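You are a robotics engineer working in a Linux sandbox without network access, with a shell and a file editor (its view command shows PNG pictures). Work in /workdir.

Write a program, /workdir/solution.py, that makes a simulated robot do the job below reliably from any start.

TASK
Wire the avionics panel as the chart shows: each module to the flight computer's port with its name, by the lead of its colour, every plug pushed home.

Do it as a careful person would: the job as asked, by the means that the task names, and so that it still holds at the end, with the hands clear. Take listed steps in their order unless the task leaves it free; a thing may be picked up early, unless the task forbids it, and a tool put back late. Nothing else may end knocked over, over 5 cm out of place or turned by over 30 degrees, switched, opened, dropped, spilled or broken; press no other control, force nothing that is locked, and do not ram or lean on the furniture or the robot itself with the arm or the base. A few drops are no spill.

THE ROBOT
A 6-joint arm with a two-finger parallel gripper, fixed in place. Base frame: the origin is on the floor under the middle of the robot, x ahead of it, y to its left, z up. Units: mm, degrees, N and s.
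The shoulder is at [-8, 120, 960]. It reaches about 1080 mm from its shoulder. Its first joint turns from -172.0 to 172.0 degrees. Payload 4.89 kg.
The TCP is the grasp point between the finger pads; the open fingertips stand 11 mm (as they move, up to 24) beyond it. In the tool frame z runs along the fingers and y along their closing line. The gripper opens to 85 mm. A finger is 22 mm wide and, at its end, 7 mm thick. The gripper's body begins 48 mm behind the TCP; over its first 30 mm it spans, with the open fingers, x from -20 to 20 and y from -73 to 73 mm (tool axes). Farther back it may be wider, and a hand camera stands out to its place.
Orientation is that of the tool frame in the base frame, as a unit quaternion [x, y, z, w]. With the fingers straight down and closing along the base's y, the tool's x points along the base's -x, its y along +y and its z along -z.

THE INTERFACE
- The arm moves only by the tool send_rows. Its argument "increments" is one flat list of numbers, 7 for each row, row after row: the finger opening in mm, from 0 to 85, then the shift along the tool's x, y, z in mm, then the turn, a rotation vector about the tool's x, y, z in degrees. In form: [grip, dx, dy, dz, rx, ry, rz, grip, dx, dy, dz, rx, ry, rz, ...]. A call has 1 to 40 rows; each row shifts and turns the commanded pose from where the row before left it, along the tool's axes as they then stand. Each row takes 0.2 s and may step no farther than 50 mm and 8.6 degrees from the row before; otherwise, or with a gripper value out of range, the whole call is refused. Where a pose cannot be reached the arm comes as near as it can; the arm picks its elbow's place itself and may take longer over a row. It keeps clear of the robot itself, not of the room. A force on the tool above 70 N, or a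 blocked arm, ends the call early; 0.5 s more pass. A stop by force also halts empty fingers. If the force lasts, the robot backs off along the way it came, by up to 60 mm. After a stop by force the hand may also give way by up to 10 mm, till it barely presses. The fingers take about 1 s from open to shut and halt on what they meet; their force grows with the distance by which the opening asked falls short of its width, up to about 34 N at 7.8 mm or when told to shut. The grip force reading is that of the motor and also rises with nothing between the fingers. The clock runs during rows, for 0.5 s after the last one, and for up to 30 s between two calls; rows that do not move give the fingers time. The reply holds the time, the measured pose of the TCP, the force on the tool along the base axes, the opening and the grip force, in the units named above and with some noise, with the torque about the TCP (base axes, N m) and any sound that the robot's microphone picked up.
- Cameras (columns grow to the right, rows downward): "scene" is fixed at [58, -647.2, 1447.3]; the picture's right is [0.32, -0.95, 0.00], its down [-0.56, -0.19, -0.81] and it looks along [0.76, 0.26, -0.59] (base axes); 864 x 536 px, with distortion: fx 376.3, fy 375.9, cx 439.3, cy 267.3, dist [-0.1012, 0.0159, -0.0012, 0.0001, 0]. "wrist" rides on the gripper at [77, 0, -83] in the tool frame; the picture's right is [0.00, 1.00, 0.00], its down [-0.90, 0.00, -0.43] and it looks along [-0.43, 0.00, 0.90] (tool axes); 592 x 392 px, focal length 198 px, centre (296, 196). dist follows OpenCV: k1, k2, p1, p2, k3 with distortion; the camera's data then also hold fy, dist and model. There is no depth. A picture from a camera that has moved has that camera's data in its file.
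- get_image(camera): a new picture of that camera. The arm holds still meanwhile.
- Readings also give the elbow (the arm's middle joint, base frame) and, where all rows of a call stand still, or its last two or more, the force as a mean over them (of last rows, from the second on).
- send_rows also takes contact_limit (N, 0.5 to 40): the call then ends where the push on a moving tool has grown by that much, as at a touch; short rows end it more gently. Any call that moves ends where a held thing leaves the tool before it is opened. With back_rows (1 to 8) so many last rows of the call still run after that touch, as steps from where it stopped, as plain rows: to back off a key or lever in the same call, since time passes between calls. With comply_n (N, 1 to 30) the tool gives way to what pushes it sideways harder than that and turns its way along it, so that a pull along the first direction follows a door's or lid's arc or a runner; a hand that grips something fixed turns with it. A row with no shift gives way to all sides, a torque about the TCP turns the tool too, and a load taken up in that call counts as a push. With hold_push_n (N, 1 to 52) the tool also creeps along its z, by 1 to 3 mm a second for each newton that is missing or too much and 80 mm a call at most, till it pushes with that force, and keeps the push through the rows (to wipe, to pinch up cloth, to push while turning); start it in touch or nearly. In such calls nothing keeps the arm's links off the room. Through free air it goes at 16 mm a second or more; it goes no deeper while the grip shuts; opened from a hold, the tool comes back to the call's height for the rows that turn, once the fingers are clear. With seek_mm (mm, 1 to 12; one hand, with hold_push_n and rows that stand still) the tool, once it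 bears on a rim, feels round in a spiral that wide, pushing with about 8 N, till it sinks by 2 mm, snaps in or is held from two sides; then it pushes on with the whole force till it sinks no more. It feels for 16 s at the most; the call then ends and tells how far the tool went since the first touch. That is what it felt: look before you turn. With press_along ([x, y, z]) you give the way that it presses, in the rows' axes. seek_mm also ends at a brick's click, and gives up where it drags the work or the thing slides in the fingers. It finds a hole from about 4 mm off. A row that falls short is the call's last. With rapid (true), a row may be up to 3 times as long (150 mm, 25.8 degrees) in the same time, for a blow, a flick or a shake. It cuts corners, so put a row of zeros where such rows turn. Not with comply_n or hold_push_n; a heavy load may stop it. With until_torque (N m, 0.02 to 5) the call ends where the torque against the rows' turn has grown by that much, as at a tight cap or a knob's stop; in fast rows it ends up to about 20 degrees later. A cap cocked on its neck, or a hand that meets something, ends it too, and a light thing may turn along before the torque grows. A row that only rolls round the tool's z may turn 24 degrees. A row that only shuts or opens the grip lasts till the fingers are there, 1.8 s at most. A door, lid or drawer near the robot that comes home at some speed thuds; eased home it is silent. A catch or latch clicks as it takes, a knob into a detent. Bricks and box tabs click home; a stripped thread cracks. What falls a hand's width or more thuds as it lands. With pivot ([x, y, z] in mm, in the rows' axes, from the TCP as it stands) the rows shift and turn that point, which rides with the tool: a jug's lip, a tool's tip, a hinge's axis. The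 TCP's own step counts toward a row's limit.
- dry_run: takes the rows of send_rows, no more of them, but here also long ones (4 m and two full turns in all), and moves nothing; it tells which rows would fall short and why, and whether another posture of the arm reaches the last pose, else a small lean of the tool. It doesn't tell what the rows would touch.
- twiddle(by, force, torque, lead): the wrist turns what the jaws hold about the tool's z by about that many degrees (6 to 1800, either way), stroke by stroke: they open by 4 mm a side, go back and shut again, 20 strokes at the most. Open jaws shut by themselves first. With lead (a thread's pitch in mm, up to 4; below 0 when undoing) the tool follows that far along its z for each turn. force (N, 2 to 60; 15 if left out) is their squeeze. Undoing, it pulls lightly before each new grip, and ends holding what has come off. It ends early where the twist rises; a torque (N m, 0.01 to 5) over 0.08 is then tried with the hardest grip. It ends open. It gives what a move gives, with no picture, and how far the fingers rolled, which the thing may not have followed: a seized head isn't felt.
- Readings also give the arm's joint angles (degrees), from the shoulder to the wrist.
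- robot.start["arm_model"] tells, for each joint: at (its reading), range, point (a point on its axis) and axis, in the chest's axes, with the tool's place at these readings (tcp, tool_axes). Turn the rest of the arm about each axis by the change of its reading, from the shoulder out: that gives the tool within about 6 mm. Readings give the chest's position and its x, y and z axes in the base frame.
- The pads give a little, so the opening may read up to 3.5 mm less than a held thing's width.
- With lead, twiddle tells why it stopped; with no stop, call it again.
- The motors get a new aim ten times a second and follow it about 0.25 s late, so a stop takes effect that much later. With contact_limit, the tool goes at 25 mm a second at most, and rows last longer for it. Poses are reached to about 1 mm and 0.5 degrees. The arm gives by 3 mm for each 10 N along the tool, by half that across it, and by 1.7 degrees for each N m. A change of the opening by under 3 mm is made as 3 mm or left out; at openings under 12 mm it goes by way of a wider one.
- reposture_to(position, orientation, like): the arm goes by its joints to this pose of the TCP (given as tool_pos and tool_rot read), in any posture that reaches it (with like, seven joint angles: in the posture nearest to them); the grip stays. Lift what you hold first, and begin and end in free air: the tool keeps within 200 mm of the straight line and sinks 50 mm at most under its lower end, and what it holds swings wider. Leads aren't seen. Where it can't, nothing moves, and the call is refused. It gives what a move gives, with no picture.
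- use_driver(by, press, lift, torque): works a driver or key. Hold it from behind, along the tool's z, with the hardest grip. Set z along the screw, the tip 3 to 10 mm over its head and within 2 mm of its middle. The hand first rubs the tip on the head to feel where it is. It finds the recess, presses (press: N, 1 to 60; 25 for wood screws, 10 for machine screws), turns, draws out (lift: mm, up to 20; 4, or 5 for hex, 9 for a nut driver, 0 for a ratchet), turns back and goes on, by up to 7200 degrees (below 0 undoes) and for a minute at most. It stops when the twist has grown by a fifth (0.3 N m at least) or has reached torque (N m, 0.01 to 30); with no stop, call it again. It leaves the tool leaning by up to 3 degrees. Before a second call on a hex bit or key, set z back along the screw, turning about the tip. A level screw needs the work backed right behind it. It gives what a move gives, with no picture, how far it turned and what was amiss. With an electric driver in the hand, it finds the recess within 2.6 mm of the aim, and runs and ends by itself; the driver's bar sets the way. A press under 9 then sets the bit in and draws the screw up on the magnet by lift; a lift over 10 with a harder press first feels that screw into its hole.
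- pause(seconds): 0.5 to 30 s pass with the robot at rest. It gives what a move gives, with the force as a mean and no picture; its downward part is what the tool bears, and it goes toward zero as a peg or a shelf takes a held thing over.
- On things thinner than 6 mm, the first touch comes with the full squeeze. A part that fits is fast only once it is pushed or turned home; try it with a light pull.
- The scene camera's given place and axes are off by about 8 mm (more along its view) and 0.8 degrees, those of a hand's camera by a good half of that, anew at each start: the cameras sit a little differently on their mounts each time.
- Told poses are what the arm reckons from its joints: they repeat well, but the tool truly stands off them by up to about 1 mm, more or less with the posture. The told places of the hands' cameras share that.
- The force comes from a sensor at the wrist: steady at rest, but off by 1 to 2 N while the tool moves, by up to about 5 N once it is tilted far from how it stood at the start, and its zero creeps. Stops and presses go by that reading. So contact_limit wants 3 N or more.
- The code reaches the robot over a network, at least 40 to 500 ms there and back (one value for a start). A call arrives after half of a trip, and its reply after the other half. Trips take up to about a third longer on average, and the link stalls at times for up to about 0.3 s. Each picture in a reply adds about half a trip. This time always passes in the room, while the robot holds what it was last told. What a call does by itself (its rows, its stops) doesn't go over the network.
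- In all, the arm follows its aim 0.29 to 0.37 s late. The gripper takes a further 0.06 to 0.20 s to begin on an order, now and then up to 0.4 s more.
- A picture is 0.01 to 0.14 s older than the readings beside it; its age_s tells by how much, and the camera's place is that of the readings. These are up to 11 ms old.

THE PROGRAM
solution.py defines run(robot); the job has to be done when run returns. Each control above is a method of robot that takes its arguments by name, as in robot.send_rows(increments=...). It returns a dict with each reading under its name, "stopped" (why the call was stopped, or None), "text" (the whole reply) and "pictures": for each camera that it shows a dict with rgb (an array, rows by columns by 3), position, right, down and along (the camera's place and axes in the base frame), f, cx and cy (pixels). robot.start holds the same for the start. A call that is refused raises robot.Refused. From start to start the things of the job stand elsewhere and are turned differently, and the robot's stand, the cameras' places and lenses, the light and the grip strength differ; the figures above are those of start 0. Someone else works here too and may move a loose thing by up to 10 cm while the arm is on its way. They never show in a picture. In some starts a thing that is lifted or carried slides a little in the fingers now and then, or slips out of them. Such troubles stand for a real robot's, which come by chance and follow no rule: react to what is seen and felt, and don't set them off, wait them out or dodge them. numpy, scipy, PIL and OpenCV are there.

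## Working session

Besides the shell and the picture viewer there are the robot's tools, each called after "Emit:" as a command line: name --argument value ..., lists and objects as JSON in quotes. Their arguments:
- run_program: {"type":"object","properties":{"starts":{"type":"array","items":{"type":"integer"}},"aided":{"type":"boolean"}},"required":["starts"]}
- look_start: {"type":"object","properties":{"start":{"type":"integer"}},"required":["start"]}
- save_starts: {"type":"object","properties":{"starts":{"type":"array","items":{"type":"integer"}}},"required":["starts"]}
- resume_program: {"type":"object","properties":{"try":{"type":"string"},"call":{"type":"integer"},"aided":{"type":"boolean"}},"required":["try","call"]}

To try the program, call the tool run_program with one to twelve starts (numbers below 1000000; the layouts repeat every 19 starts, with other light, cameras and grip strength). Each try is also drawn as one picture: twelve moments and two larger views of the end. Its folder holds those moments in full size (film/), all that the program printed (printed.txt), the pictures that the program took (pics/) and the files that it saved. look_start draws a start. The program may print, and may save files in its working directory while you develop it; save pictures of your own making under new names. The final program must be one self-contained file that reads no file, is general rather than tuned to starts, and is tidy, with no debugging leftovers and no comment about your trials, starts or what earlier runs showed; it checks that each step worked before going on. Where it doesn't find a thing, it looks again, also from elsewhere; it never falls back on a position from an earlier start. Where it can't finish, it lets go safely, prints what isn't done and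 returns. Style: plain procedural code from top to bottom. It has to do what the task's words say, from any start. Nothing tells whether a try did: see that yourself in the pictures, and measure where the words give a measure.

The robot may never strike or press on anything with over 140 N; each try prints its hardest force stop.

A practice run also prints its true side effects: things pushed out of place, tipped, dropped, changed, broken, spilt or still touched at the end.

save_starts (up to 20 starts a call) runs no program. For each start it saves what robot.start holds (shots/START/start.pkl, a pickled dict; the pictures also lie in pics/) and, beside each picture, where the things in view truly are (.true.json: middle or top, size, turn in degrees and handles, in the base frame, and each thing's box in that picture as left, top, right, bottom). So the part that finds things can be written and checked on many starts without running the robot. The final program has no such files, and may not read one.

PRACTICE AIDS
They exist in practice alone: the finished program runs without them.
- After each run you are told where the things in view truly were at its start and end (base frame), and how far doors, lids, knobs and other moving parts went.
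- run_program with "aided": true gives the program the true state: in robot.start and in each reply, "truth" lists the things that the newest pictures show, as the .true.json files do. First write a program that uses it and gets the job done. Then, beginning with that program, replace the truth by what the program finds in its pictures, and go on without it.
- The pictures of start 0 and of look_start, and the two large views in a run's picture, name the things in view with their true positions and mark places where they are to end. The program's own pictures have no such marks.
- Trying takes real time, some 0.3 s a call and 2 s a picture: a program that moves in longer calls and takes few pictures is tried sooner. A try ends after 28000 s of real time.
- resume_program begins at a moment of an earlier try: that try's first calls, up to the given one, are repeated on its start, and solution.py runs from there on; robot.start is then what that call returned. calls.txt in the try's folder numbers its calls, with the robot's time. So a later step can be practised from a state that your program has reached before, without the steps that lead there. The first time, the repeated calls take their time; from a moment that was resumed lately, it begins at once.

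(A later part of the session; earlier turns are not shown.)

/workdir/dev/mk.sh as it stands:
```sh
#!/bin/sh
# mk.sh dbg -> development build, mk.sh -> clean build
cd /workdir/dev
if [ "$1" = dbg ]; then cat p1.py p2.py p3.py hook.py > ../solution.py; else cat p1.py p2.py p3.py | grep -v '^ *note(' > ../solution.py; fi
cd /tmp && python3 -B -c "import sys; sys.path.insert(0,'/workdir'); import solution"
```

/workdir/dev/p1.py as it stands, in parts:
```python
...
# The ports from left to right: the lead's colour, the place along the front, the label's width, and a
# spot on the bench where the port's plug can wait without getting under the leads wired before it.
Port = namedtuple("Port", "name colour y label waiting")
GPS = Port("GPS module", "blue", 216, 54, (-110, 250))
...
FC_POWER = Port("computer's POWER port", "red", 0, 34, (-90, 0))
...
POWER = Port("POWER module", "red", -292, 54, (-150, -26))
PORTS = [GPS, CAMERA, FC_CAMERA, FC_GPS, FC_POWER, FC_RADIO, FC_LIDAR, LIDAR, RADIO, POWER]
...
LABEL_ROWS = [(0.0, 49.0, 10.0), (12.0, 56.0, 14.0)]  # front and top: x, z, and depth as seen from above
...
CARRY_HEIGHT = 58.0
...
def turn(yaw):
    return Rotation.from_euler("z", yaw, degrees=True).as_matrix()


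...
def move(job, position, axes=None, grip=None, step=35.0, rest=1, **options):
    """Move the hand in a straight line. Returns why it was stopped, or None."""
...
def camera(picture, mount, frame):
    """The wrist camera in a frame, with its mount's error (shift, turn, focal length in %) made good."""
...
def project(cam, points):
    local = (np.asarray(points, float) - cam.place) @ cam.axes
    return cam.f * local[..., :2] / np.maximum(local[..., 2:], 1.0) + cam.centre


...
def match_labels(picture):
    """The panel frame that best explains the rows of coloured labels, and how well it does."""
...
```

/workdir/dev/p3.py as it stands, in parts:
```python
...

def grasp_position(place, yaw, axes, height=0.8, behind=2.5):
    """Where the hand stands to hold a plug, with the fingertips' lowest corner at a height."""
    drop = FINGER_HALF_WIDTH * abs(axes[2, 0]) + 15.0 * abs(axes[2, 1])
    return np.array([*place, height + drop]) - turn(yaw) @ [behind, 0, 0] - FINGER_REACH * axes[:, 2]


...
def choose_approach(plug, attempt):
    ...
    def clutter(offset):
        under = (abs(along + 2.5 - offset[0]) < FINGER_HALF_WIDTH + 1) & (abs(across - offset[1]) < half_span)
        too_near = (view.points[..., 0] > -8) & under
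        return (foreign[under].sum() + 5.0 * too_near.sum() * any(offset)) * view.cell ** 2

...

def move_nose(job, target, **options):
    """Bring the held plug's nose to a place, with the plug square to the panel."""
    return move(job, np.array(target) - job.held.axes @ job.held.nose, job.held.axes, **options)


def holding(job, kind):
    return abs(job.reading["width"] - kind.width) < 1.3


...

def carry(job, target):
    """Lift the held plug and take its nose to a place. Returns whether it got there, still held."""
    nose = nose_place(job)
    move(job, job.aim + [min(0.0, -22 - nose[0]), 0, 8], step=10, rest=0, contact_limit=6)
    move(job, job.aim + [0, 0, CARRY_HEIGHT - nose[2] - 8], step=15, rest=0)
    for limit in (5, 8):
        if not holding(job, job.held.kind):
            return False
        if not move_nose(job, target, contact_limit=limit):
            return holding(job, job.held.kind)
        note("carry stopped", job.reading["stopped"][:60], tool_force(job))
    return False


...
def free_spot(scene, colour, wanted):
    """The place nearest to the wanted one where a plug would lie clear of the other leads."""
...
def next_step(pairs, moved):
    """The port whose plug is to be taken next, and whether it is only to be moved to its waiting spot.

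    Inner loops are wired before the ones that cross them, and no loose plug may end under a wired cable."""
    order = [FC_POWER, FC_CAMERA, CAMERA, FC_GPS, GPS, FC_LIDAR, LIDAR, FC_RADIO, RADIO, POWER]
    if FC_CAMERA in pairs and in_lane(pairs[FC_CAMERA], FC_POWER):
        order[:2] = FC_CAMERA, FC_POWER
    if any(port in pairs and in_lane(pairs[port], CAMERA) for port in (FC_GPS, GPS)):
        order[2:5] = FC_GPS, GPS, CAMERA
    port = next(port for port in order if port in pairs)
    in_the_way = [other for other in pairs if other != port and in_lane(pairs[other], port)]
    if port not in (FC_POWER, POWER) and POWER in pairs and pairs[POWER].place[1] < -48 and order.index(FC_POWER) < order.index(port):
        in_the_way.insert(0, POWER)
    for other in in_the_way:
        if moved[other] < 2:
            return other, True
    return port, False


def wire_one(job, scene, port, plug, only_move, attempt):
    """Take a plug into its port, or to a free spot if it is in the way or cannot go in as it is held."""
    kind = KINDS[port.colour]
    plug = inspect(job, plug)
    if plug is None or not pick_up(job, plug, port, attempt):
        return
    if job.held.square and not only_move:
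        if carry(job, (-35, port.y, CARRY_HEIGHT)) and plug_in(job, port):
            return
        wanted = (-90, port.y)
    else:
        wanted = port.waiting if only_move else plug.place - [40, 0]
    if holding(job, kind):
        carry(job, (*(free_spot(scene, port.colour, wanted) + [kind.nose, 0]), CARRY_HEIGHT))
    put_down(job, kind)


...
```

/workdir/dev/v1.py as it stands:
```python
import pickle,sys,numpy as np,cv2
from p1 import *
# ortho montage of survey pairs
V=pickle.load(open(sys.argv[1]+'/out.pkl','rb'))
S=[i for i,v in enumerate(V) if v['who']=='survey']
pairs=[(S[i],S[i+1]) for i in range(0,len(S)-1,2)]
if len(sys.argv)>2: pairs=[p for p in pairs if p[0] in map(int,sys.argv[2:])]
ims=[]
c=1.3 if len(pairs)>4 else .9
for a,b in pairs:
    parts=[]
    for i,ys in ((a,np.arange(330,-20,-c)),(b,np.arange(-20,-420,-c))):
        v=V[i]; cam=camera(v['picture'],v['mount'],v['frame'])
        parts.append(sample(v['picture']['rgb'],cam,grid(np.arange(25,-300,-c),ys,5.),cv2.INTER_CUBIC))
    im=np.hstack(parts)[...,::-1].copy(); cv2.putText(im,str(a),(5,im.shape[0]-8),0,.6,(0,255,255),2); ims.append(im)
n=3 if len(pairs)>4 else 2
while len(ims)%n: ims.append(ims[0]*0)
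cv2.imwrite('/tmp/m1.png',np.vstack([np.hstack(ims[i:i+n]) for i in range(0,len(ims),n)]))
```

Emit:
run_program --starts '[38,49]' --aided true

```text
start 38: the program ran to its end; ended at 718 s after 394 calls; force stops 0; side effects: none; picture: runs/011_start38/film.png
truly, at the start (base frame, mm): blue lead middle [500.0, 224.0, 742.0]; blue plug middle [625.0, 251.0, 745.0], turned -91.0 degrees; blue plug middle [625.0, 195.0, 745.0], turned -91.0 degrees; yellow lead middle [637.0, 103.0, 743.0]; yellow plug middle [733.0, 188.0, 745.0], turned -61.0 degrees; yellow plug middle [760.0, 140.0, 745.0], turned -61.0 degrees; green lead middle [506.0, -78.0, 743.0]; green plug middle [636.0, -75.0, 746.0], turned -101.0 degrees; green plug middle [625.0, -130.0, 746.0], turned -101.0 degrees; white lead middle [467.0, -257.0, 742.0]; white plug middle [580.0, -195.0, 745.0], turned -74.0 degrees; white plug middle [595.0, -249.0, 745.0], turned -74.0 degrees; red lead middle [589.0, -15.0, 743.0]; red plug middle [703.0, 41.0, 746.0], turned -73.0 degrees; red plug middle [728.0, -41.0, 746.0], turned -73.0 degrees
truly, at the end (base frame, mm): blue lead middle [652.0, 164.0, 759.0]; blue plug middle [769.0, 254.0, 774.0], turned -90.0 degrees; blue plug middle [769.0, 74.0, 774.0], turned -90.0 degrees; yellow lead middle [647.0, 138.0, 756.0]; yellow plug middle [769.0, 178.0, 774.0], turned -90.0 degrees; yellow plug middle [769.0, 110.0, 774.0], turned -90.0 degrees; green lead middle [647.0, -72.0, 755.0]; green plug middle [772.0, -34.0, 774.0], turned -90.0 degrees; green plug middle [772.0, -102.0, 774.0], turned -90.0 degrees; white lead middle [653.0, -88.0, 758.0]; white plug middle [770.0, 2.0, 774.0], turned -90.0 degrees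; white plug middle [770.0, -178.0, 774.0], turned -90.0 degrees; red lead middle [666.0, -102.0, 761.0]; red plug middle [770.0, 38.0, 774.0], turned -90.0 degrees; red plug middle [770.0, -254.0, 774.0], turned -90.0 degrees; wiring chart middle [974.0, 81.0, 873.0], turned -89.0 degrees
filled 10 717.8
real 714 cpu 32

start 49: the program ran to its end; ended at 746 s after 398 calls; force stops 0; side effects: none; picture: runs/011_start49/film.png
truly, at the start (base frame, mm): blue lead middle [664.0, 370.0, 743.0]; blue plug middle [790.0, 386.0, 745.0], turned -94.0 degrees; blue plug middle [786.0, 330.0, 745.0], turned -97.0 degrees; yellow lead middle [716.0, 298.0, 744.0]; yellow plug middle [844.0, 312.0, 745.0], turned -96.0 degrees; yellow plug middle [837.0, 256.0, 745.0], turned -94.0 degrees; green lead middle [710.0, 31.0, 743.0]; green plug middle [837.0, 62.0, 746.0], turned -89.0 degrees; green plug middle [838.0, 6.0, 746.0], turned -89.0 degrees; white lead middle [730.0, -99.0, 743.0]; white plug middle [854.0, -130.0, 745.0], turned -117.0 degrees; white plug middle [829.0, -180.0, 745.0], turned -117.0 degrees; red lead middle [776.0, 207.0, 743.0]; red plug middle [910.0, 192.0, 746.0], turned -117.0 degrees; red plug middle [875.0, 114.0, 746.0], turned -114.0 degrees
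truly, at the end (base frame, mm): blue lead middle [803.0, 312.0, 757.0]; blue plug middle [919.0, 404.0, 774.0], turned -90.0 degrees; blue plug middle [920.0, 224.0, 774.0], turned -90.0 degrees; yellow lead middle [796.0, 296.0, 758.0]; yellow plug middle [919.0, 328.0, 774.0], turned -90.0 degrees; yellow plug middle [919.0, 260.0, 774.0], turned -90.0 degrees; green lead middle [797.0, 76.0, 756.0]; green plug middle [921.0, 116.0, 774.0], turned -90.0 degrees; green plug middle [921.0, 48.0, 774.0], turned -90.0 degrees; white lead middle [802.0, 61.0, 759.0]; white plug middle [920.0, 152.0, 774.0], turned -90.0 degrees; white plug middle [920.0, -28.0, 774.0], turned -90.0 degrees; red lead middle [815.0, 43.0, 759.0]; red plug middle [920.0, 188.0, 774.0], turned -90.0 degrees; red plug middle [920.0, -104.0, 774.0], turned -90.0 degrees; wiring chart middle [1158.0, 164.0, 873.0], turned -96.0 degrees
filled 10 746.2
real 746 cpu 31
```

```bash
cd /workdir && cat > dev/lg.py <<'E'
import sys,re
# compact log: one line per step
for d in sys.argv[1:]:
    print('#',d); line=''
    for l in open(d+'/log.txt'):
        l=re.sub(r' \[v\d+\]$','',l.strip()) if not l.startswith('==') else l.strip()
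        l=l.replace(', ',',').replace('approach [0.0,0.0,0.0] False True','').replace('False','F').replace('True','T')
        l=re.sub(r'gap [1-9]\d+\.\d','',l); l=re.sub(r'filled \d+ ','',l)
        m=re.match(r'probe (\S+) (\S+) err (\S+) got \[([^,]+),.*',l)
        if m: l=f'p{m[1]}{"" if m[2]=="(0,0)" else m[2]}>{m[4]}'
        m=re.match(r'grip (\S+) \[.*,(\S+)\]',l)
        if m: l=f'w{m[1]} z{m[2]}'
        m=re.match(r'press (\S+) (\S+) \[.*,(\S+)\] \[([^,]+),.*\] (\w)',l)
        if m: l=f'P{m[1]}:{m[4]}'+('!snap' if m[5]=='T' else '')+(f'(z{m[3]})' if abs(float(m[3]))>1.5 else '')
        if l.startswith('seats'):
            s=eval(l[6:].replace('np.float64','')); l='seats %d '%len(s)+str([(y,p,a) for y,p,a in s if abs(a)>5 or p[0]<-2.4 or abs(p[1])>3.5])
        if l.startswith(('==','seats','frame')): print(line) if line else 0; line=l
        else: line+=' '+l.strip()
    print(line)
E
python3 dev/lg.py runs/011_*; cd dev; python3 v1.py ../runs/011_start49
```

```text
# runs/011_start38
frame [779.9,37.7,739.0,-0.0] [-2.1,-2.8,-0.0,-0.1,-0.1,-0.2,-0.2]
== red 0  [-81.0,2.0] 20 t 27.0 [v10]  w13.2 z2.6 p2.4>5.5 home 9.7 T
== red -292 move [-55.0,-81.0] 20 t 70.7 [v13]  w12.7 z2.5
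== yellow 72  [-23.0,100.0] 30 t 107.0 [v16] gap 1.3 w16.8 z2.5 p1.3>6.9 home 8.9 T
== red -292 move [-141.0,-55.0] -20 t 151.9 [v19]  w13.2 z2.2
== blue 36  [-161.0,158.0] 0 t 184.5 [v22]  w17.2 z2.2 p1.8>4.8 home 9.0 T
== yellow 140  [-51.0,148.0] 30 t 234.8 [v25]  w16.8 z2.4 p1.2>4.7 home 9.5 T
== blue 216  [-151.0,212.0] 60 t 278.5 [v28]  w16.8 z2.4 p1.1>4.8 home 9.1 T
== green -72  [-149.0,-113.0] -10 t 325.6 [v31]  w16.0 z2.6 p2.3>8.5 home 13.5 T
== green -140  [-151.0,-177.0] -50 t 373.0 [v34]  w16.0 z2.3 p2.1>8.4 home 13.6 T
== white -36  [-201.0,-233.0] 20 t 420.9 [v37]  w16.8 z2.2 p1.8>4.9 home 9.1 T
== white -216  [-177.0,-285.0] -80 t 475.0 [v40]  w16.8 z2.4 p5.0>4.9 home 9.0 T
== red -292  [-145.0,-54.0] -40 t 524.3 [v43]  w13.2 z6.8 p5.8>7.8 home 9.7 T
seats 10 [] P216:0.6 P140:0.5 P72:0.7 P36:0.5 P0:0.6 P-36:0.4 P-72:0.6 P-140:0.5 P-216:0.5 P-292:0.8
seats 10 []
# runs/011_start49
frame [929.9,187.4,739.4,-0.0] [-0.3,3.8,4.7,-0.3,0.1,0.1,-0.1]
== red 0  [-21.0,4.0] -30 t 30.6 [v10] gap 2.1 w13.2 z1.9 p3.5>5.4 home 10.1 T
== red -292 move [-59.0,-73.0] -10 t 76.5 [v13]  w12.9 z1.9
== red -292 move [-119.0,-61.0] -10 t 113.3 [v16]  w13.2 z2.1
== yellow 72  [-97.0,70.0] 0 t 147.8 [v19]  w16.8 z1.8 p1.9>7.4 home 9.0 T
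== blue 36  [-149.0,142.0] -10 t 193.7 [v22] approach [1.0,9.9,0.0] T T w17.1 z5.8 p1.5>5.9 home 10.1 T
== yellow 140  [-87.0,128.0] 0 t 244.9 [v25]  w17.1 z1.7 p1.7>7.2 home 9.0 T
== blue 216  [-135.0,198.0] 50 t 290.4 [v28]  w16.8 z2.1 p1.0>4.5 home 9.1 T
== green -72  [-99.0,-127.0] 0 t 339.3 [v31]  w16.0 z1.9 p1.6>10.9 home 13.1 T
== green -140  [-95.0,-181.0] -20 t 386.1 [v34]  w16.0 z1.9 p1.5>8.6 home 13.5 T
== white -36  [-79.0,-317.0] -30 t 433.0 [v37]  w16.8 z1.8 p1.7>4.8 home 9.7 T
== white -216  [-105.0,-343.0] -70 t 490.0 [v40]  w17.1 z1.7 p1.8>4.8 home 9.4 T
== red -292  [-113.0,-69.0] 160 t 538.6 [v43] approach [-10.9,-30.1,0.0] T T w13.2 z2.2 p2.6>5.2 home 10.4 T
seats 10 [] P216:0.2 P140:0.8 P72:0.5 P36:0.3 P0:0.5 P-36:0.4 P-72:0.3 P-140:0.5 P-216:0.3 P-292:0.5
seats 10 []
```

View /tmp/m1.png

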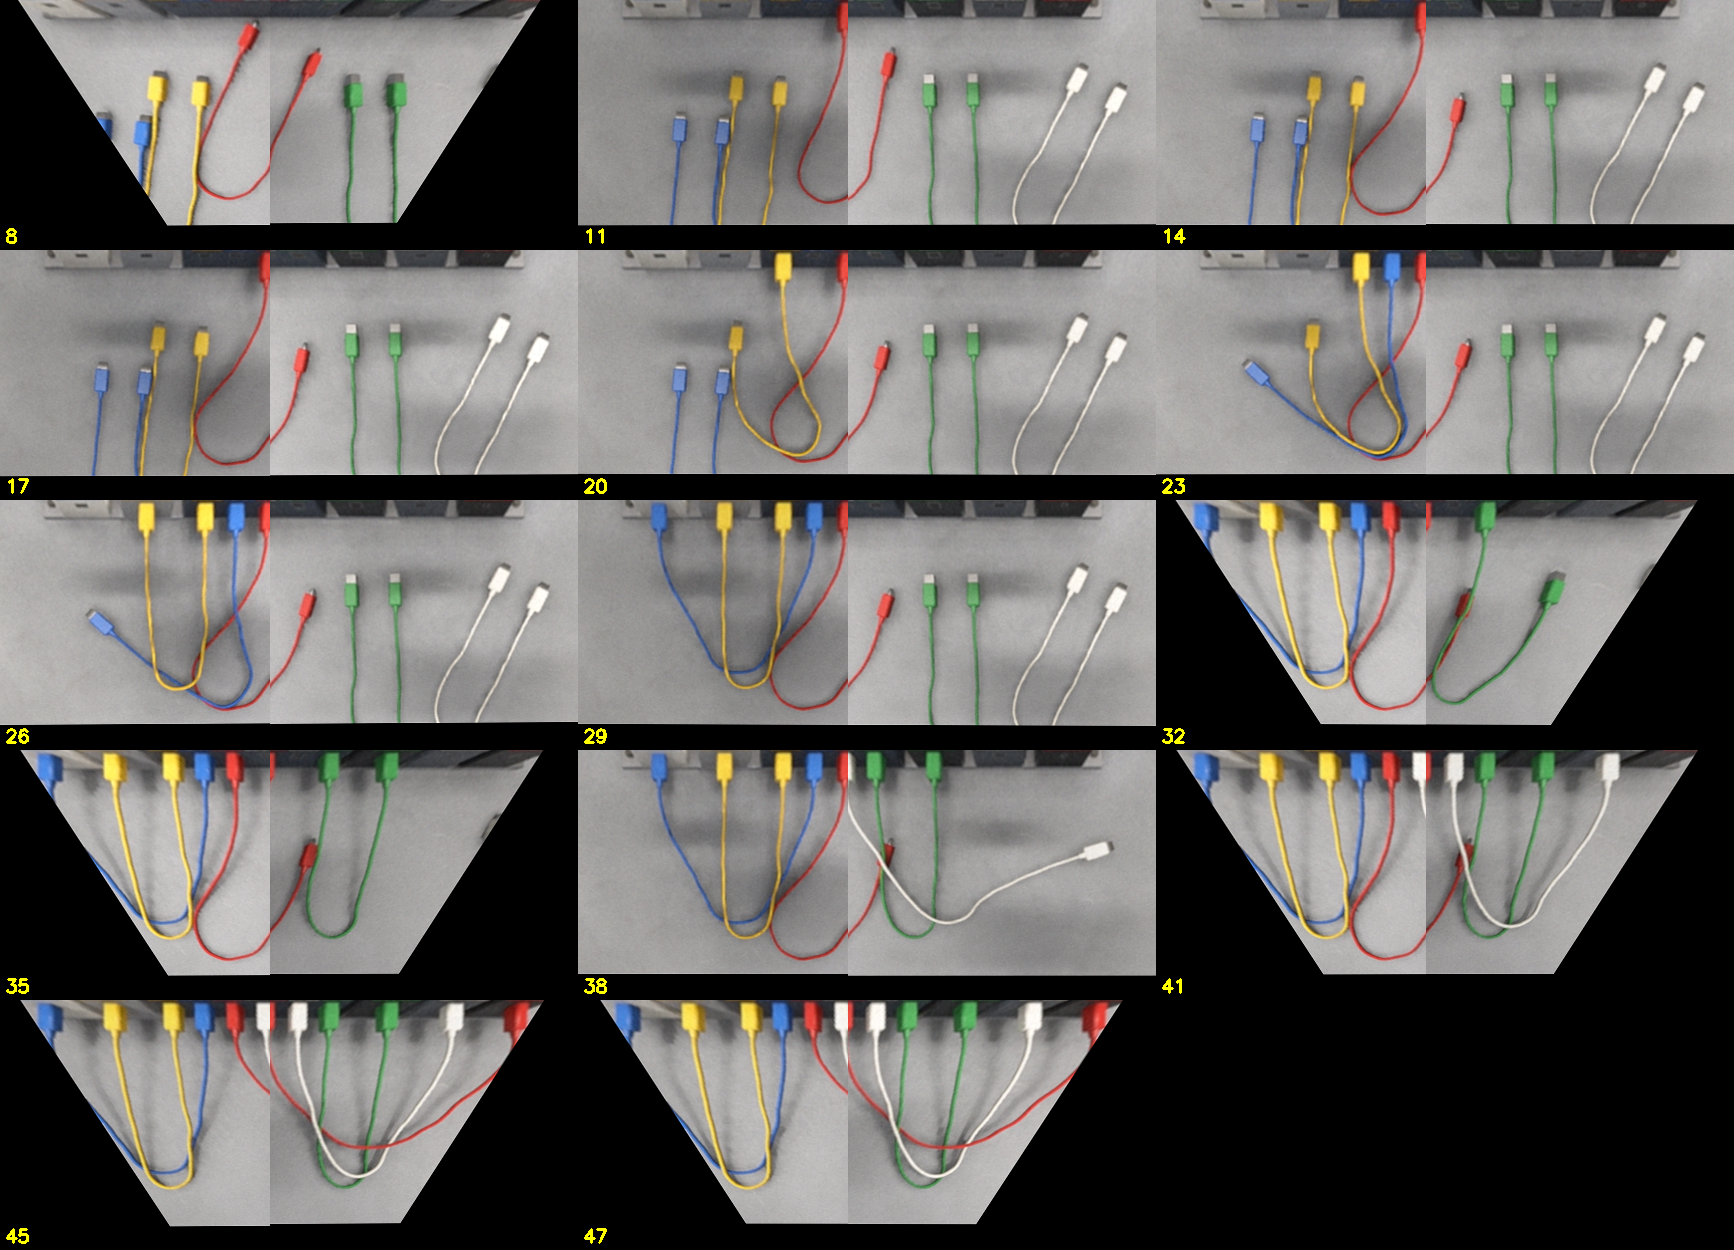

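```bash
cd /workdir/dev && python3 - <<'E'
s=open('p1.py').read()
import re
s=re.sub(r'(Port\("[^"]+", "\w+", -?\d+, \d+, \(-?\d+, -?\d+)\)\)',r'\1, 0))',s)
s=s.replace("(-150, -26, 0)","(-205, 12, -35)").replace("a\n# spot on the bench where","a\n# spot (x, y, yaw) where")
open('p1.py','w').write(s)
s=open('p3.py').read()
s=s.replace("behind=2.5","behind=3.5").replace("along + 2.5 - offset[0]","along + 3.5 - offset[0]")
s=s.replace('''def move_nose(job, target, **options):
    """Bring the held plug's nose to a place, with the plug square to the panel."""
    return move(job, np.array(target) - job.held.axes @ job.held.nose, job.held.axes, **options)''','''def move_nose(job, target, yaw=0.0, **options):
    """Bring the held plug's nose to a place, with the plug at a yaw."""
    axes = turn(yaw) @ job.held.axes
    return move(job, np.array(target) - axes @ job.held.nose, axes, **options)''')
s=s.replace("def carry(job, target):","def carry(job, target, yaw=0.0):").replace("move_nose(job, target, contact_limit=limit)","move_nose(job, target, yaw, contact_limit=limit)")
s=s.replace('''        wanted = (-90, port.y)
    else:
        wanted = port.waiting if only_move else plug.place - [40, 0]
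    if holding(job, kind):
        carry(job, (*(free_spot(scene, port.colour, wanted) + [kind.nose, 0]), CARRY_HEIGHT))''','''        x, y, yaw = -90, port.y, 0
    else:
        x, y, yaw = port.waiting if only_move else (plug.place[0] - 40, plug.place[1], 0)
    if holding(job, kind):
        spot = free_spot(scene, port.colour, (x, y))
        carry(job, [*spot, CARRY_HEIGHT] + turn(yaw) @ [kind.nose, 0, 0], yaw)''')
s=s.replace('''    if port not in (FC_POWER, POWER) and POWER in pairs and pairs[POWER].place[1] < -48 and order.index(FC_POWER) < order.index(port):''','''    if port.colour in ("green", "white") and POWER in pairs and pairs[POWER].place[1] < -40:''')
open('p3.py','w').write(s)
s=open('v1.py').read()
s=s.replace("    parts=[]\n","    parts=[]; a0=a\n    if V[a]['reading']['tool_pos'][1]<V[b]['reading']['tool_pos'][1]: a,b=b,a\n").replace("str(a),","str(a0),").replace("V=pickle","from collections import namedtuple\nV=pickle").replace("np.arange(25,-300,-c)","np.arange(25,-280,-c)")
s=s.replace("c=1.3 if","c=1.7 if").replace("n=3 if","n=4 if")
open('v1.py','w').write(s)
E
./mk.sh dbg; grep -n "Port(" p1.py
```

```text
19:GPS = Port("GPS module", "blue", 216, 54, (-110, 250, 0))
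20:CAMERA = Port("CAMERA module", "yellow", 140, 54, (-70, 128, 0))
21:FC_CAMERA = Port("computer's CAMERA port", "yellow", 72, 34, (-90, 72, 0))
22:FC_GPS = Port("computer's GPS port", "blue", 36, 34, (-140, 190, 0))
23:FC_POWER = Port("computer's POWER port", "red", 0, 34, (-90, 0, 0))
24:FC_RADIO = Port("computer's RADIO port", "white", -36, 34, (-130, -205, 0))
25:FC_LIDAR = Port("computer's LIDAR port", "green", -72, 34, (-90, -80, 0))
26:LIDAR = Port("LIDAR module", "green", -140, 54, (-90, -145, 0))
27:RADIO = Port("RADIO module", "white", -216, 54, (-110, -270, 0))
28:POWER = Port("POWER module", "red", -292, 54, (-205, 12, -35))
```

Emit:
run_program --starts '[20,23,24,31]' --aided true

```text
start 20: the program ran to its end; ended at 796 s after 394 calls; force stops 0; side effects: none; picture: runs/012_start20/film.png
truly, at the start (base frame, mm): blue lead middle [576.0, 302.0, 743.0]; blue plug middle [701.0, 277.0, 745.0], turned -114.0 degrees; blue plug middle [678.0, 226.0, 745.0], turned -114.0 degrees; yellow lead middle [622.0, 168.0, 742.0]; yellow plug middle [743.0, 220.0, 745.0], turned -91.0 degrees; yellow plug middle [742.0, 164.0, 745.0], turned -91.0 degrees; green lead middle [546.0, -34.0, 743.0]; green plug middle [676.0, -28.0, 746.0], turned -100.0 degrees; green plug middle [666.0, -83.0, 746.0], turned -100.0 degrees; white lead middle [587.0, -254.0, 743.0]; white plug middle [713.0, -230.0, 745.0], turned -92.0 degrees; white plug middle [711.0, -286.0, 745.0], turned -92.0 degrees; red lead middle [628.0, -37.0, 747.0]; red plug middle [753.0, 11.0, 746.0], turned -89.0 degrees; red plug middle [754.0, -75.0, 746.0], turned -89.0 degrees
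truly, at the end (base frame, mm): blue lead middle [652.0, 166.0, 758.0]; blue plug middle [769.0, 254.0, 774.0], turned -90.0 degrees; blue plug middle [769.0, 74.0, 774.0], turned -90.0 degrees; yellow lead middle [651.0, 119.0, 756.0]; yellow plug middle [769.0, 178.0, 774.0], turned -90.0 degrees; yellow plug middle [769.0, 110.0, 774.0], turned -90.0 degrees; green lead middle [647.0, -64.0, 755.0]; green plug middle [772.0, -34.0, 774.0], turned -90.0 degrees; green plug middle [772.0, -102.0, 774.0], turned -90.0 degrees; white lead middle [652.0, -88.0, 758.0]; white plug middle [769.0, 2.0, 774.0], turned -90.0 degrees; white plug middle [770.0, -178.0, 774.0], turned -90.0 degrees; red lead middle [665.0, -108.0, 764.0]; red plug middle [770.0, 38.0, 774.0], turned -90.0 degrees; red plug middle [770.0, -254.0, 774.0], turned -90.0 degrees; wiring chart middle [994.0, -67.0, 873.0], turned -97.0 degrees
filled 10 796.0
real 731 cpu 32

start 23: the program crashed; ended at 11 s after 4 calls; force stops 2, the hardest at 70 N; side effects: av chart is still touched; picture: runs/012_start23/film.png
truly, at the start (base frame, mm): blue lead middle [447.0, 382.0, 742.0]; blue plug middle [571.0, 413.0, 745.0], turned -89.0 degrees; blue plug middle [572.0, 357.0, 745.0], turned -89.0 degrees; yellow lead middle [564.0, 227.0, 743.0]; yellow plug middle [669.0, 301.0, 745.0], turned -65.0 degrees; yellow plug middle [688.0, 252.0, 745.0], turned -67.0 degrees; green lead middle [546.0, -81.0, 743.0]; green plug middle [651.0, -3.0, 746.0], turned -67.0 degrees; green plug middle [671.0, -55.0, 746.0], turned -63.0 degrees; white lead middle [469.0, -181.0, 743.0]; white plug middle [536.0, -78.0, 745.0], turned -52.0 degrees; white plug middle [595.0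, -126.0, 745.0], turned -55.0 degrees; red lead middle [550.0, 170.0, 744.0]; red plug middle [674.0, 198.0, 746.0], turned -95.0 degrees; red plug middle [682.0, 124.0, 746.0], turned -92.0 degrees
truly, at the end (base frame, mm): blue lead middle [447.0, 382.0, 742.0]; blue plug middle [571.0, 413.0, 745.0], turned -89.0 degrees; blue plug middle [572.0, 357.0, 745.0], turned -89.0 degrees; yellow lead middle [564.0, 227.0, 743.0]; yellow plug middle [669.0, 301.0, 745.0], turned -65.0 degrees; yellow plug middle [688.0, 252.0, 745.0], turned -67.0 degrees; green lead middle [546.0, -81.0, 743.0]; green plug middle [651.0, -3.0, 746.0], turned -67.0 degrees; green plug middle [671.0, -55.0, 746.0], turned -63.0 degrees; white lead middle [469.0, -181.0, 743.0]; white plug middle [536.0, -78.0, 745.0], turned -52.0 degrees; white plug middle [595.0, -126.0, 745.0], turned -55.0 degrees; red lead middle [550.0, 170.0, 744.0]; red plug middle [674.0, 198.0, 746.0], turned -95.0 degrees; red plug middle [682.0, 124.0, 746.0], turned -92.0 degrees; wiring chart middle [1013.0, 39.0, 886.0], turned -93.0 degrees
real 12 cpu 4
Traceback (most recent call last):
  File "solution.py", line 821, in run
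    _run(robot)
    ~~~~^^^^^^^
  File "solution.py", line 799, in run
    measure_panel(job)
    ~~~~~~~~~~~~~^^^^^
  File "solution.py", line 359, in measure_panel
    pictures += view_sockets(job, shift)
                ~~~~~~~~~~~~^^^^^^^^^^^^
  File "solution.py", line 351, in view_sockets
    travel(job, position, hand(yaw, lean, roll), WIDE_OPEN)
    ~~~~~~^^^^^^^^^^^^^^^^^^^^^^^^^^^^^^^^^^^^^^^^^^^^^^^^^
  File "solution.py", line 183, in travel
    raise Trouble(f"the arm was stopped on its way ({stopped})")
<run_path>.Trouble: the arm was stopped on its way (stopped in row 3: the force on the tool passed its limit at 70 N (the readings are from after the stop); the commanded pose is now the measured one)

start 24: the program ran to its end; ended at 888 s after 426 calls; force stops 0; side effects: none; picture: runs/012_start24/film.png
truly, at the start (base frame, mm): blue lead middle [479.0, 399.0, 742.0]; blue plug middle [606.0, 390.0, 745.0], turned -107.0 degrees; blue plug middle [590.0, 336.0, 745.0], turned -107.0 degrees; yellow lead middle [606.0, 291.0, 743.0]; yellow plug middle [735.0, 288.0, 745.0], turned -107.0 degrees; yellow plug middle [719.0, 235.0, 745.0], turned -107.0 degrees; green lead middle [611.0, 30.0, 745.0]; green plug middle [743.0, 9.0, 746.0], turned -109.0 degrees; green plug middle [718.0, -32.0, 746.0], turned -104.0 degrees; white lead middle [518.0, 11.0, 743.0]; white plug middle [646.0, 13.0, 745.0], turned -105.0 degrees; white plug middle [634.0, -43.0, 745.0], turned -102.0 degrees; red lead middle [565.0, 114.0, 745.0]; red plug middle [680.0, 185.0, 746.0], turned -75.0 degrees; red plug middle [700.0, 99.0, 746.0], turned -78.0 degrees
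truly, at the end (base frame, mm): blue lead middle [652.0, 313.0, 760.0]; blue plug middle [769.0, 404.0, 774.0], turned -90.0 degrees; blue plug middle [770.0, 224.0, 774.0], turned -90.0 degrees; yellow lead middle [646.0, 296.0, 757.0]; yellow plug middle [770.0, 328.0, 774.0], turned -90.0 degrees; yellow plug middle [770.0, 260.0, 774.0], turned -90.0 degrees; green lead middle [689.0, 28.0, 766.0]; green plug middle [772.0, 116.0, 774.0], turned -90.0 degrees; green plug middle [772.0, 48.0, 774.0], turned -90.0 degrees; white lead middle [693.0, 14.0, 769.0]; white plug middle [770.0, 152.0, 774.0], turned -90.0 degrees; white plug middle [770.0, -28.0, 774.0], turned -90.0 degrees; red lead middle [677.0, 35.0, 768.0]; red plug middle [770.0, 188.0, 774.0], turned -90.0 degrees; red plug middle [769.0, -104.0, 775.0], turned -91.0 degrees; wiring chart middle [999.0, 53.0, 873.0], turned -93.0 degrees
filled 10 887.4
real 835 cpu 35

start 31: the program ran to its end; ended at 744 s after 414 calls; force stops 0; side effects: none; picture: runs/012_start31/film.png
truly, at the start (base frame, mm): blue lead middle [747.0, 296.0, 743.0]; blue plug middle [875.0, 300.0, 745.0], turned -101.0 degrees; blue plug middle [865.0, 245.0, 745.0], turned -101.0 degrees; yellow lead middle [749.0, 74.0, 743.0]; yellow plug middle [844.0, 156.0, 745.0], turned -58.0 degrees; yellow plug middle [874.0, 108.0, 745.0], turned -58.0 degrees; green lead middle [713.0, -85.0, 745.0]; green plug middle [859.0, -86.0, 746.0], turned -95.0 degrees; green plug middle [809.0, -138.0, 746.0], turned -91.0 degrees; white lead middle [735.0, -251.0, 743.0]; white plug middle [847.0, -189.0, 745.0], turned -74.0 degrees; white plug middle [863.0, -243.0, 745.0], turned -74.0 degrees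; red lead middle [708.0, -39.0, 743.0]; red plug middle [797.0, 61.0, 746.0], turned -58.0 degrees; red plug middle [840.0, -10.0, 746.0], turned -67.0 degrees
truly, at the end (base frame, mm): blue lead middle [803.0, 212.0, 757.0]; blue plug middle [919.0, 304.0, 774.0], turned -90.0 degrees; blue plug middle [920.0, 124.0, 774.0], turned -90.0 degrees; yellow lead middle [797.0, 204.0, 758.0]; yellow plug middle [920.0, 228.0, 774.0], turned -90.0 degrees; yellow plug middle [920.0, 160.0, 774.0], turned -90.0 degrees; green lead middle [798.0, -29.0, 755.0]; green plug middle [922.0, 16.0, 774.0], turned -90.0 degrees; green plug middle [922.0, -52.0, 774.0], turned -90.0 degrees; white lead middle [802.0, -39.0, 758.0]; white plug middle [920.0, 52.0, 774.0], turned -90.0 degrees; white plug middle [920.0, -128.0, 774.0], turned -90.0 degrees; red lead middle [815.0, -60.0, 762.0]; red plug middle [920.0, 88.0, 774.0], turned -90.0 degrees; red plug middle [920.0, -204.0, 774.0], turned -90.0 degrees; wiring chart middle [1132.0, 76.0, 873.0], turned -90.0 degrees
filled 10 743.7
real 701 cpu 34
```

```bash
cd /workdir/dev && cat > t3.py <<'E'
import pickle,sys,numpy as np,cv2,time,glob
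np.set_printoptions(suppress=True,precision=2,linewidth=200)
from p1 import *
ims=[]
for d in sys.argv[1:]:
    V=pickle.load(open(d+'/out.pkl','rb')); p=V[0]['picture']
    sc,fr=match_labels(p); print(d,round(sc,2),fr,V[-1]['frame'])
    im=p['rgb'][...,::-1].copy(); cam=camera(p,np.zeros(7),fr)
    for port in PORTS:
        for x,z,_ in LABEL_ROWS: cv2.circle(im,tuple(int(a) for a in project(cam,[x,port.y,z])),1,(255,0,255),-1)
    ims.append(im)
while len(ims)%3: ims.append(ims[0]*0)
cv2.imwrite('/tmp/m1.png',np.vstack([np.hstack(ims[i:i+3]) for i in range(0,len(ims),3)]))
E
python3 t3.py ../runs/012_* ../runs/011_*; python3 lg.py ../runs/012_start{20,24,31}
```

```text
../runs/012_start20 0.6 [782.  38. 734.   0.] [779.54  37.52 738.95   0.01]
../runs/012_start23 0.56 [1144.31   52.57  756.     -5.5 ] [0. 0. 0. 0.]
../runs/012_start24 0.62 [764. 186. 746.   0.] [777.91 188.13 738.79  -0.03]
../runs/012_start31 0.56 [928.82  89.9  746.    -0.5 ] [930.25  87.62 740.01   0.11]
../runs/011_start38 0.61 [782.39  41.17 740.    -0.5 ] [779.87  37.73 738.98  -0.04]
../runs/011_start49 0.52 [923.66 185.95 736.    -0.5 ] [929.93 187.43 739.41  -0.02]
# ../runs/012_start20
frame [779.5,37.5,739.0,0.0] [-0.7,2.9,-5.2,0.1,-0.0,-0.2,-0.1]
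== red 0  [-31.0,-28.0] 0 t 31.7 [v10]  w12.8 z2.2 p3.3>5.2 home 9.8 T
== yellow 72  [-41.0,124.0] 0 t 81.6 [v13]  w16.7 z2.1 p2.4>4.8 home 8.9 T
== yellow 140  [-41.0,180.0] 0 t 132.7 [v16]  w16.7 z2.0 p2.1>5.2 home 9.3 T
== blue 36  [-105.0,190.0] -20 t 183.3 [v19]  w16.7 z1.8 p1.2>4.9 home 9.5 T
== blue 216  [-77.0,234.0] 40 t 238.4 [v22]  w17.3 z2.0 p0.6>4.5 home 8.9 T
== red -292 move [-29.0,-115.0] 0 t 287.5 [v25]  w12.8 z2.2
== green -72  [-111.0,-65.0] -10 t 331.1 [v28]  w16.0 z2.1 p1.9>8.9 home 13.3 T
== red -292 move [-193.0,-43.0] -50 t 381.6 [v31]  w12.8 z2.2
== green -140  [-99.0,-143.0] -50 t 420.2 [v34]  w16.0 z2.3 p2.8>8.8 home 13.0 T
== white -36  [-71.0,-269.0] 0 t 469.5 [v37]  w17.3 z2.1 p1.4>4.9 home 9.3 T
== white -216  [-71.0,-317.0] -50 t 528.1 [v40]  w16.7 z2.4 p3.2>4.9 home 9.2 T
== red -292  [-141.0,-16.0] -20 t 579.9 [v43]  w12.8 z2.3 p4.0>5.4 home 9.6 T
seats 10 [(-72, [-2.8, -3.0], -4.0)] P216:0.6 P140:0.8 P72:0.6 P36:0.8 P0:0.8 P-36:0.6 P-72:0.5 P-140:0.6 P-216:0.6 P-292:0.9
seats 10 []
# ../runs/012_start24
frame [777.9,188.1,738.8,-0.0] [4.5,2.3,15.7,-0.2,-0.2,-0.2,0.2]
== red 0  [-103.0,-4.0] 10 t 32.5 [v10]  w12.7 z2.1 p3.2>5.0 home 9.1 T
== yellow 72  [-65.0,48.0] -20 t 83.8 [v13]  w17.2 z1.8 p1.6>4.9 home 8.9 T
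== blue 36  [-193.0,148.0] -20 t 134.2 [v16]  w17.2 z1.9 p1.8>4.8 home 9.0 T
== yellow 140  [-47.0,100.0] -20 t 191.2 [v19]  w17.2 z1.8 p2.2>4.8 home 9.0 T
== blue 216  [-161.0,206.0] 60 t 242.3 [v22]  w17.2 z2.1 p1.8>4.8 home 9.2 T
== red -292 move [-81.0,-89.0] 20 t 297.4 [v25]  w13.2 z2.1
== green -72  [-73.0,-129.0] -30 t 340.7 [v28]  w16.0 z1.8 p2.0>9.1 home 13.5 T
== green -140  [-89.0,-211.0] -20 t 394.1 [v31]  w16.0 z1.9 p2.1>8.8 home 13.1 T
== white -36  [-137.0,-173.0] -20 t 448.7 [v34]  w16.8 z2.0 p2.0>4.7 home 9.2 T
== white -216  [-143.0,-229.0] -50 t 505.7 [v37]  w17.2 z2.4 p3.1>4.8 home 9.0 T
== red -292  [-151.0,5.0] -20 t 558.8 [v40] approach [-2.1,-9.8,0.0] T T w13.6 z2.2 carry stopped stopped in row 4: the force on the tool changed by as much a [1.0,2.9,-2.6] carry stopped stopped in row 1: the force on the tool changed by as much a [3.9,5.9,-3.7] carry stopped stopped in row 1: the force on the tool changed by as much a [3.5,6.6,-2.7] carry stopped stopped in row 1: the force on the tool changed by as much a [-0.4,0.6,-1.6]
== red 0  [-49.0,-4.0] 30 t 613.0 [v43]  w12.7 z2.0 p3.1>5.4 home 9.4 T
== red -292  [-127.0,-103.0] -30 t 663.4 [v46] approach [-5.0,-8.7,0.0] T T w13.6 z6.0 p4.8>4.3 home 8.9 T
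seats 10 [] P216:0.3 P140:0.3 P72:0.2 P36:0.3 P0:0.2 P-36:0.3 P-72:0.2 P-140:0.3 P-216:0.2 P-292:0.4
seats 10 []
# ../runs/012_start31
frame [930.2,87.6,740.0,0.1] [3.2,-5.7,6.6,-0.2,-0.6,0.0,-0.3]
== yellow 140 move [-89.0,66.0] 30 t 27.3 [v10]  w16.7 z2.0
== yellow 72  [-57.0,20.0] 0 t 60.3 [v13]  w17.3 z1.9 p2.1>4.6 home 9.2 T
== red 0  [-137.0,-30.0] 30 t 103.8 [v16]  w12.8 z2.0 p2.8>5.3 home 9.7 T
== blue 36  [-69.0,158.0] -10 t 149.5 [v19]  w17.3 z5.5 p1.7>4.9 home 9.2 T
== yellow 140  [-57.0,126.0] 10 t 198.3 [v22]  w16.7 z2.0 p1.5>4.4 home 9.4 T
== blue 216  [-57.0,208.0] 30 t 240.8 [v25]  w16.7 z2.0 p1.8>4.8 home 10.0 T
== red -292 move [-89.0,-101.0] 30 t 284.6 [v28]  w12.8 z1.9
== red -292 move [-171.0,-45.0] -20 t 321.9 [v31]  w13.1 z2.0
== green -72  [-79.0,-171.0] -10 t 355.8 [v34]  w16.0 z2.0 p2.4>8.7 home 13.1 T
== green -140  [-117.0,-229.0] -40 t 402.3 [v37]  w16.0 z2.1 p2.2>8.5 home 13.2 T
== white -36  [-87.0,-279.0] 20 t 451.1 [v40]  w17.3 z1.8 p1.5>4.9 home 9.6 T
== white -216  [-69.0,-319.0] -60 t 504.3 [v43]  w17.3 z1.8 p2.6>4.6 home 10.2 T
== red -292  [-173.0,-41.0] -20 t 550.7 [v46]  w12.8 z1.9 p2.3>5.3 home 9.3 T
seats 10 [] P216:0.5 P140:0.5 P72:0.5 P36:0.5 P0:0.5 P-36:0.5 P-72:0.7 P-140:0.3 P-216:0.3 P-292:0.3
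seats 10 []
```

View /tmp/m1.png

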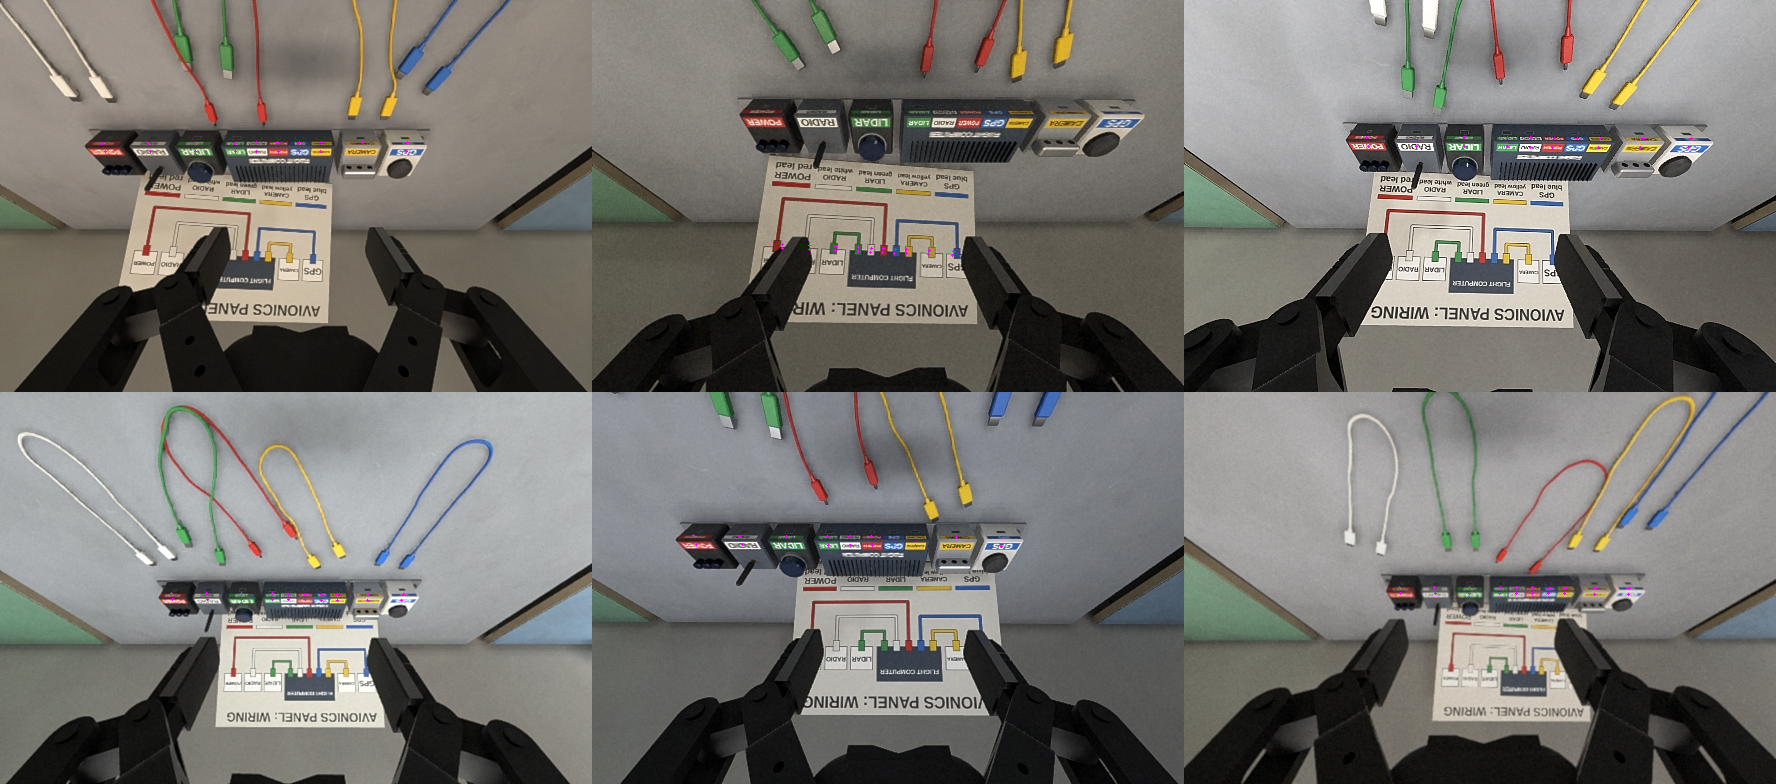

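```bash
cd /workdir/dev && python3 v1.py ../runs/012_start24
```

```text
(no output)
```

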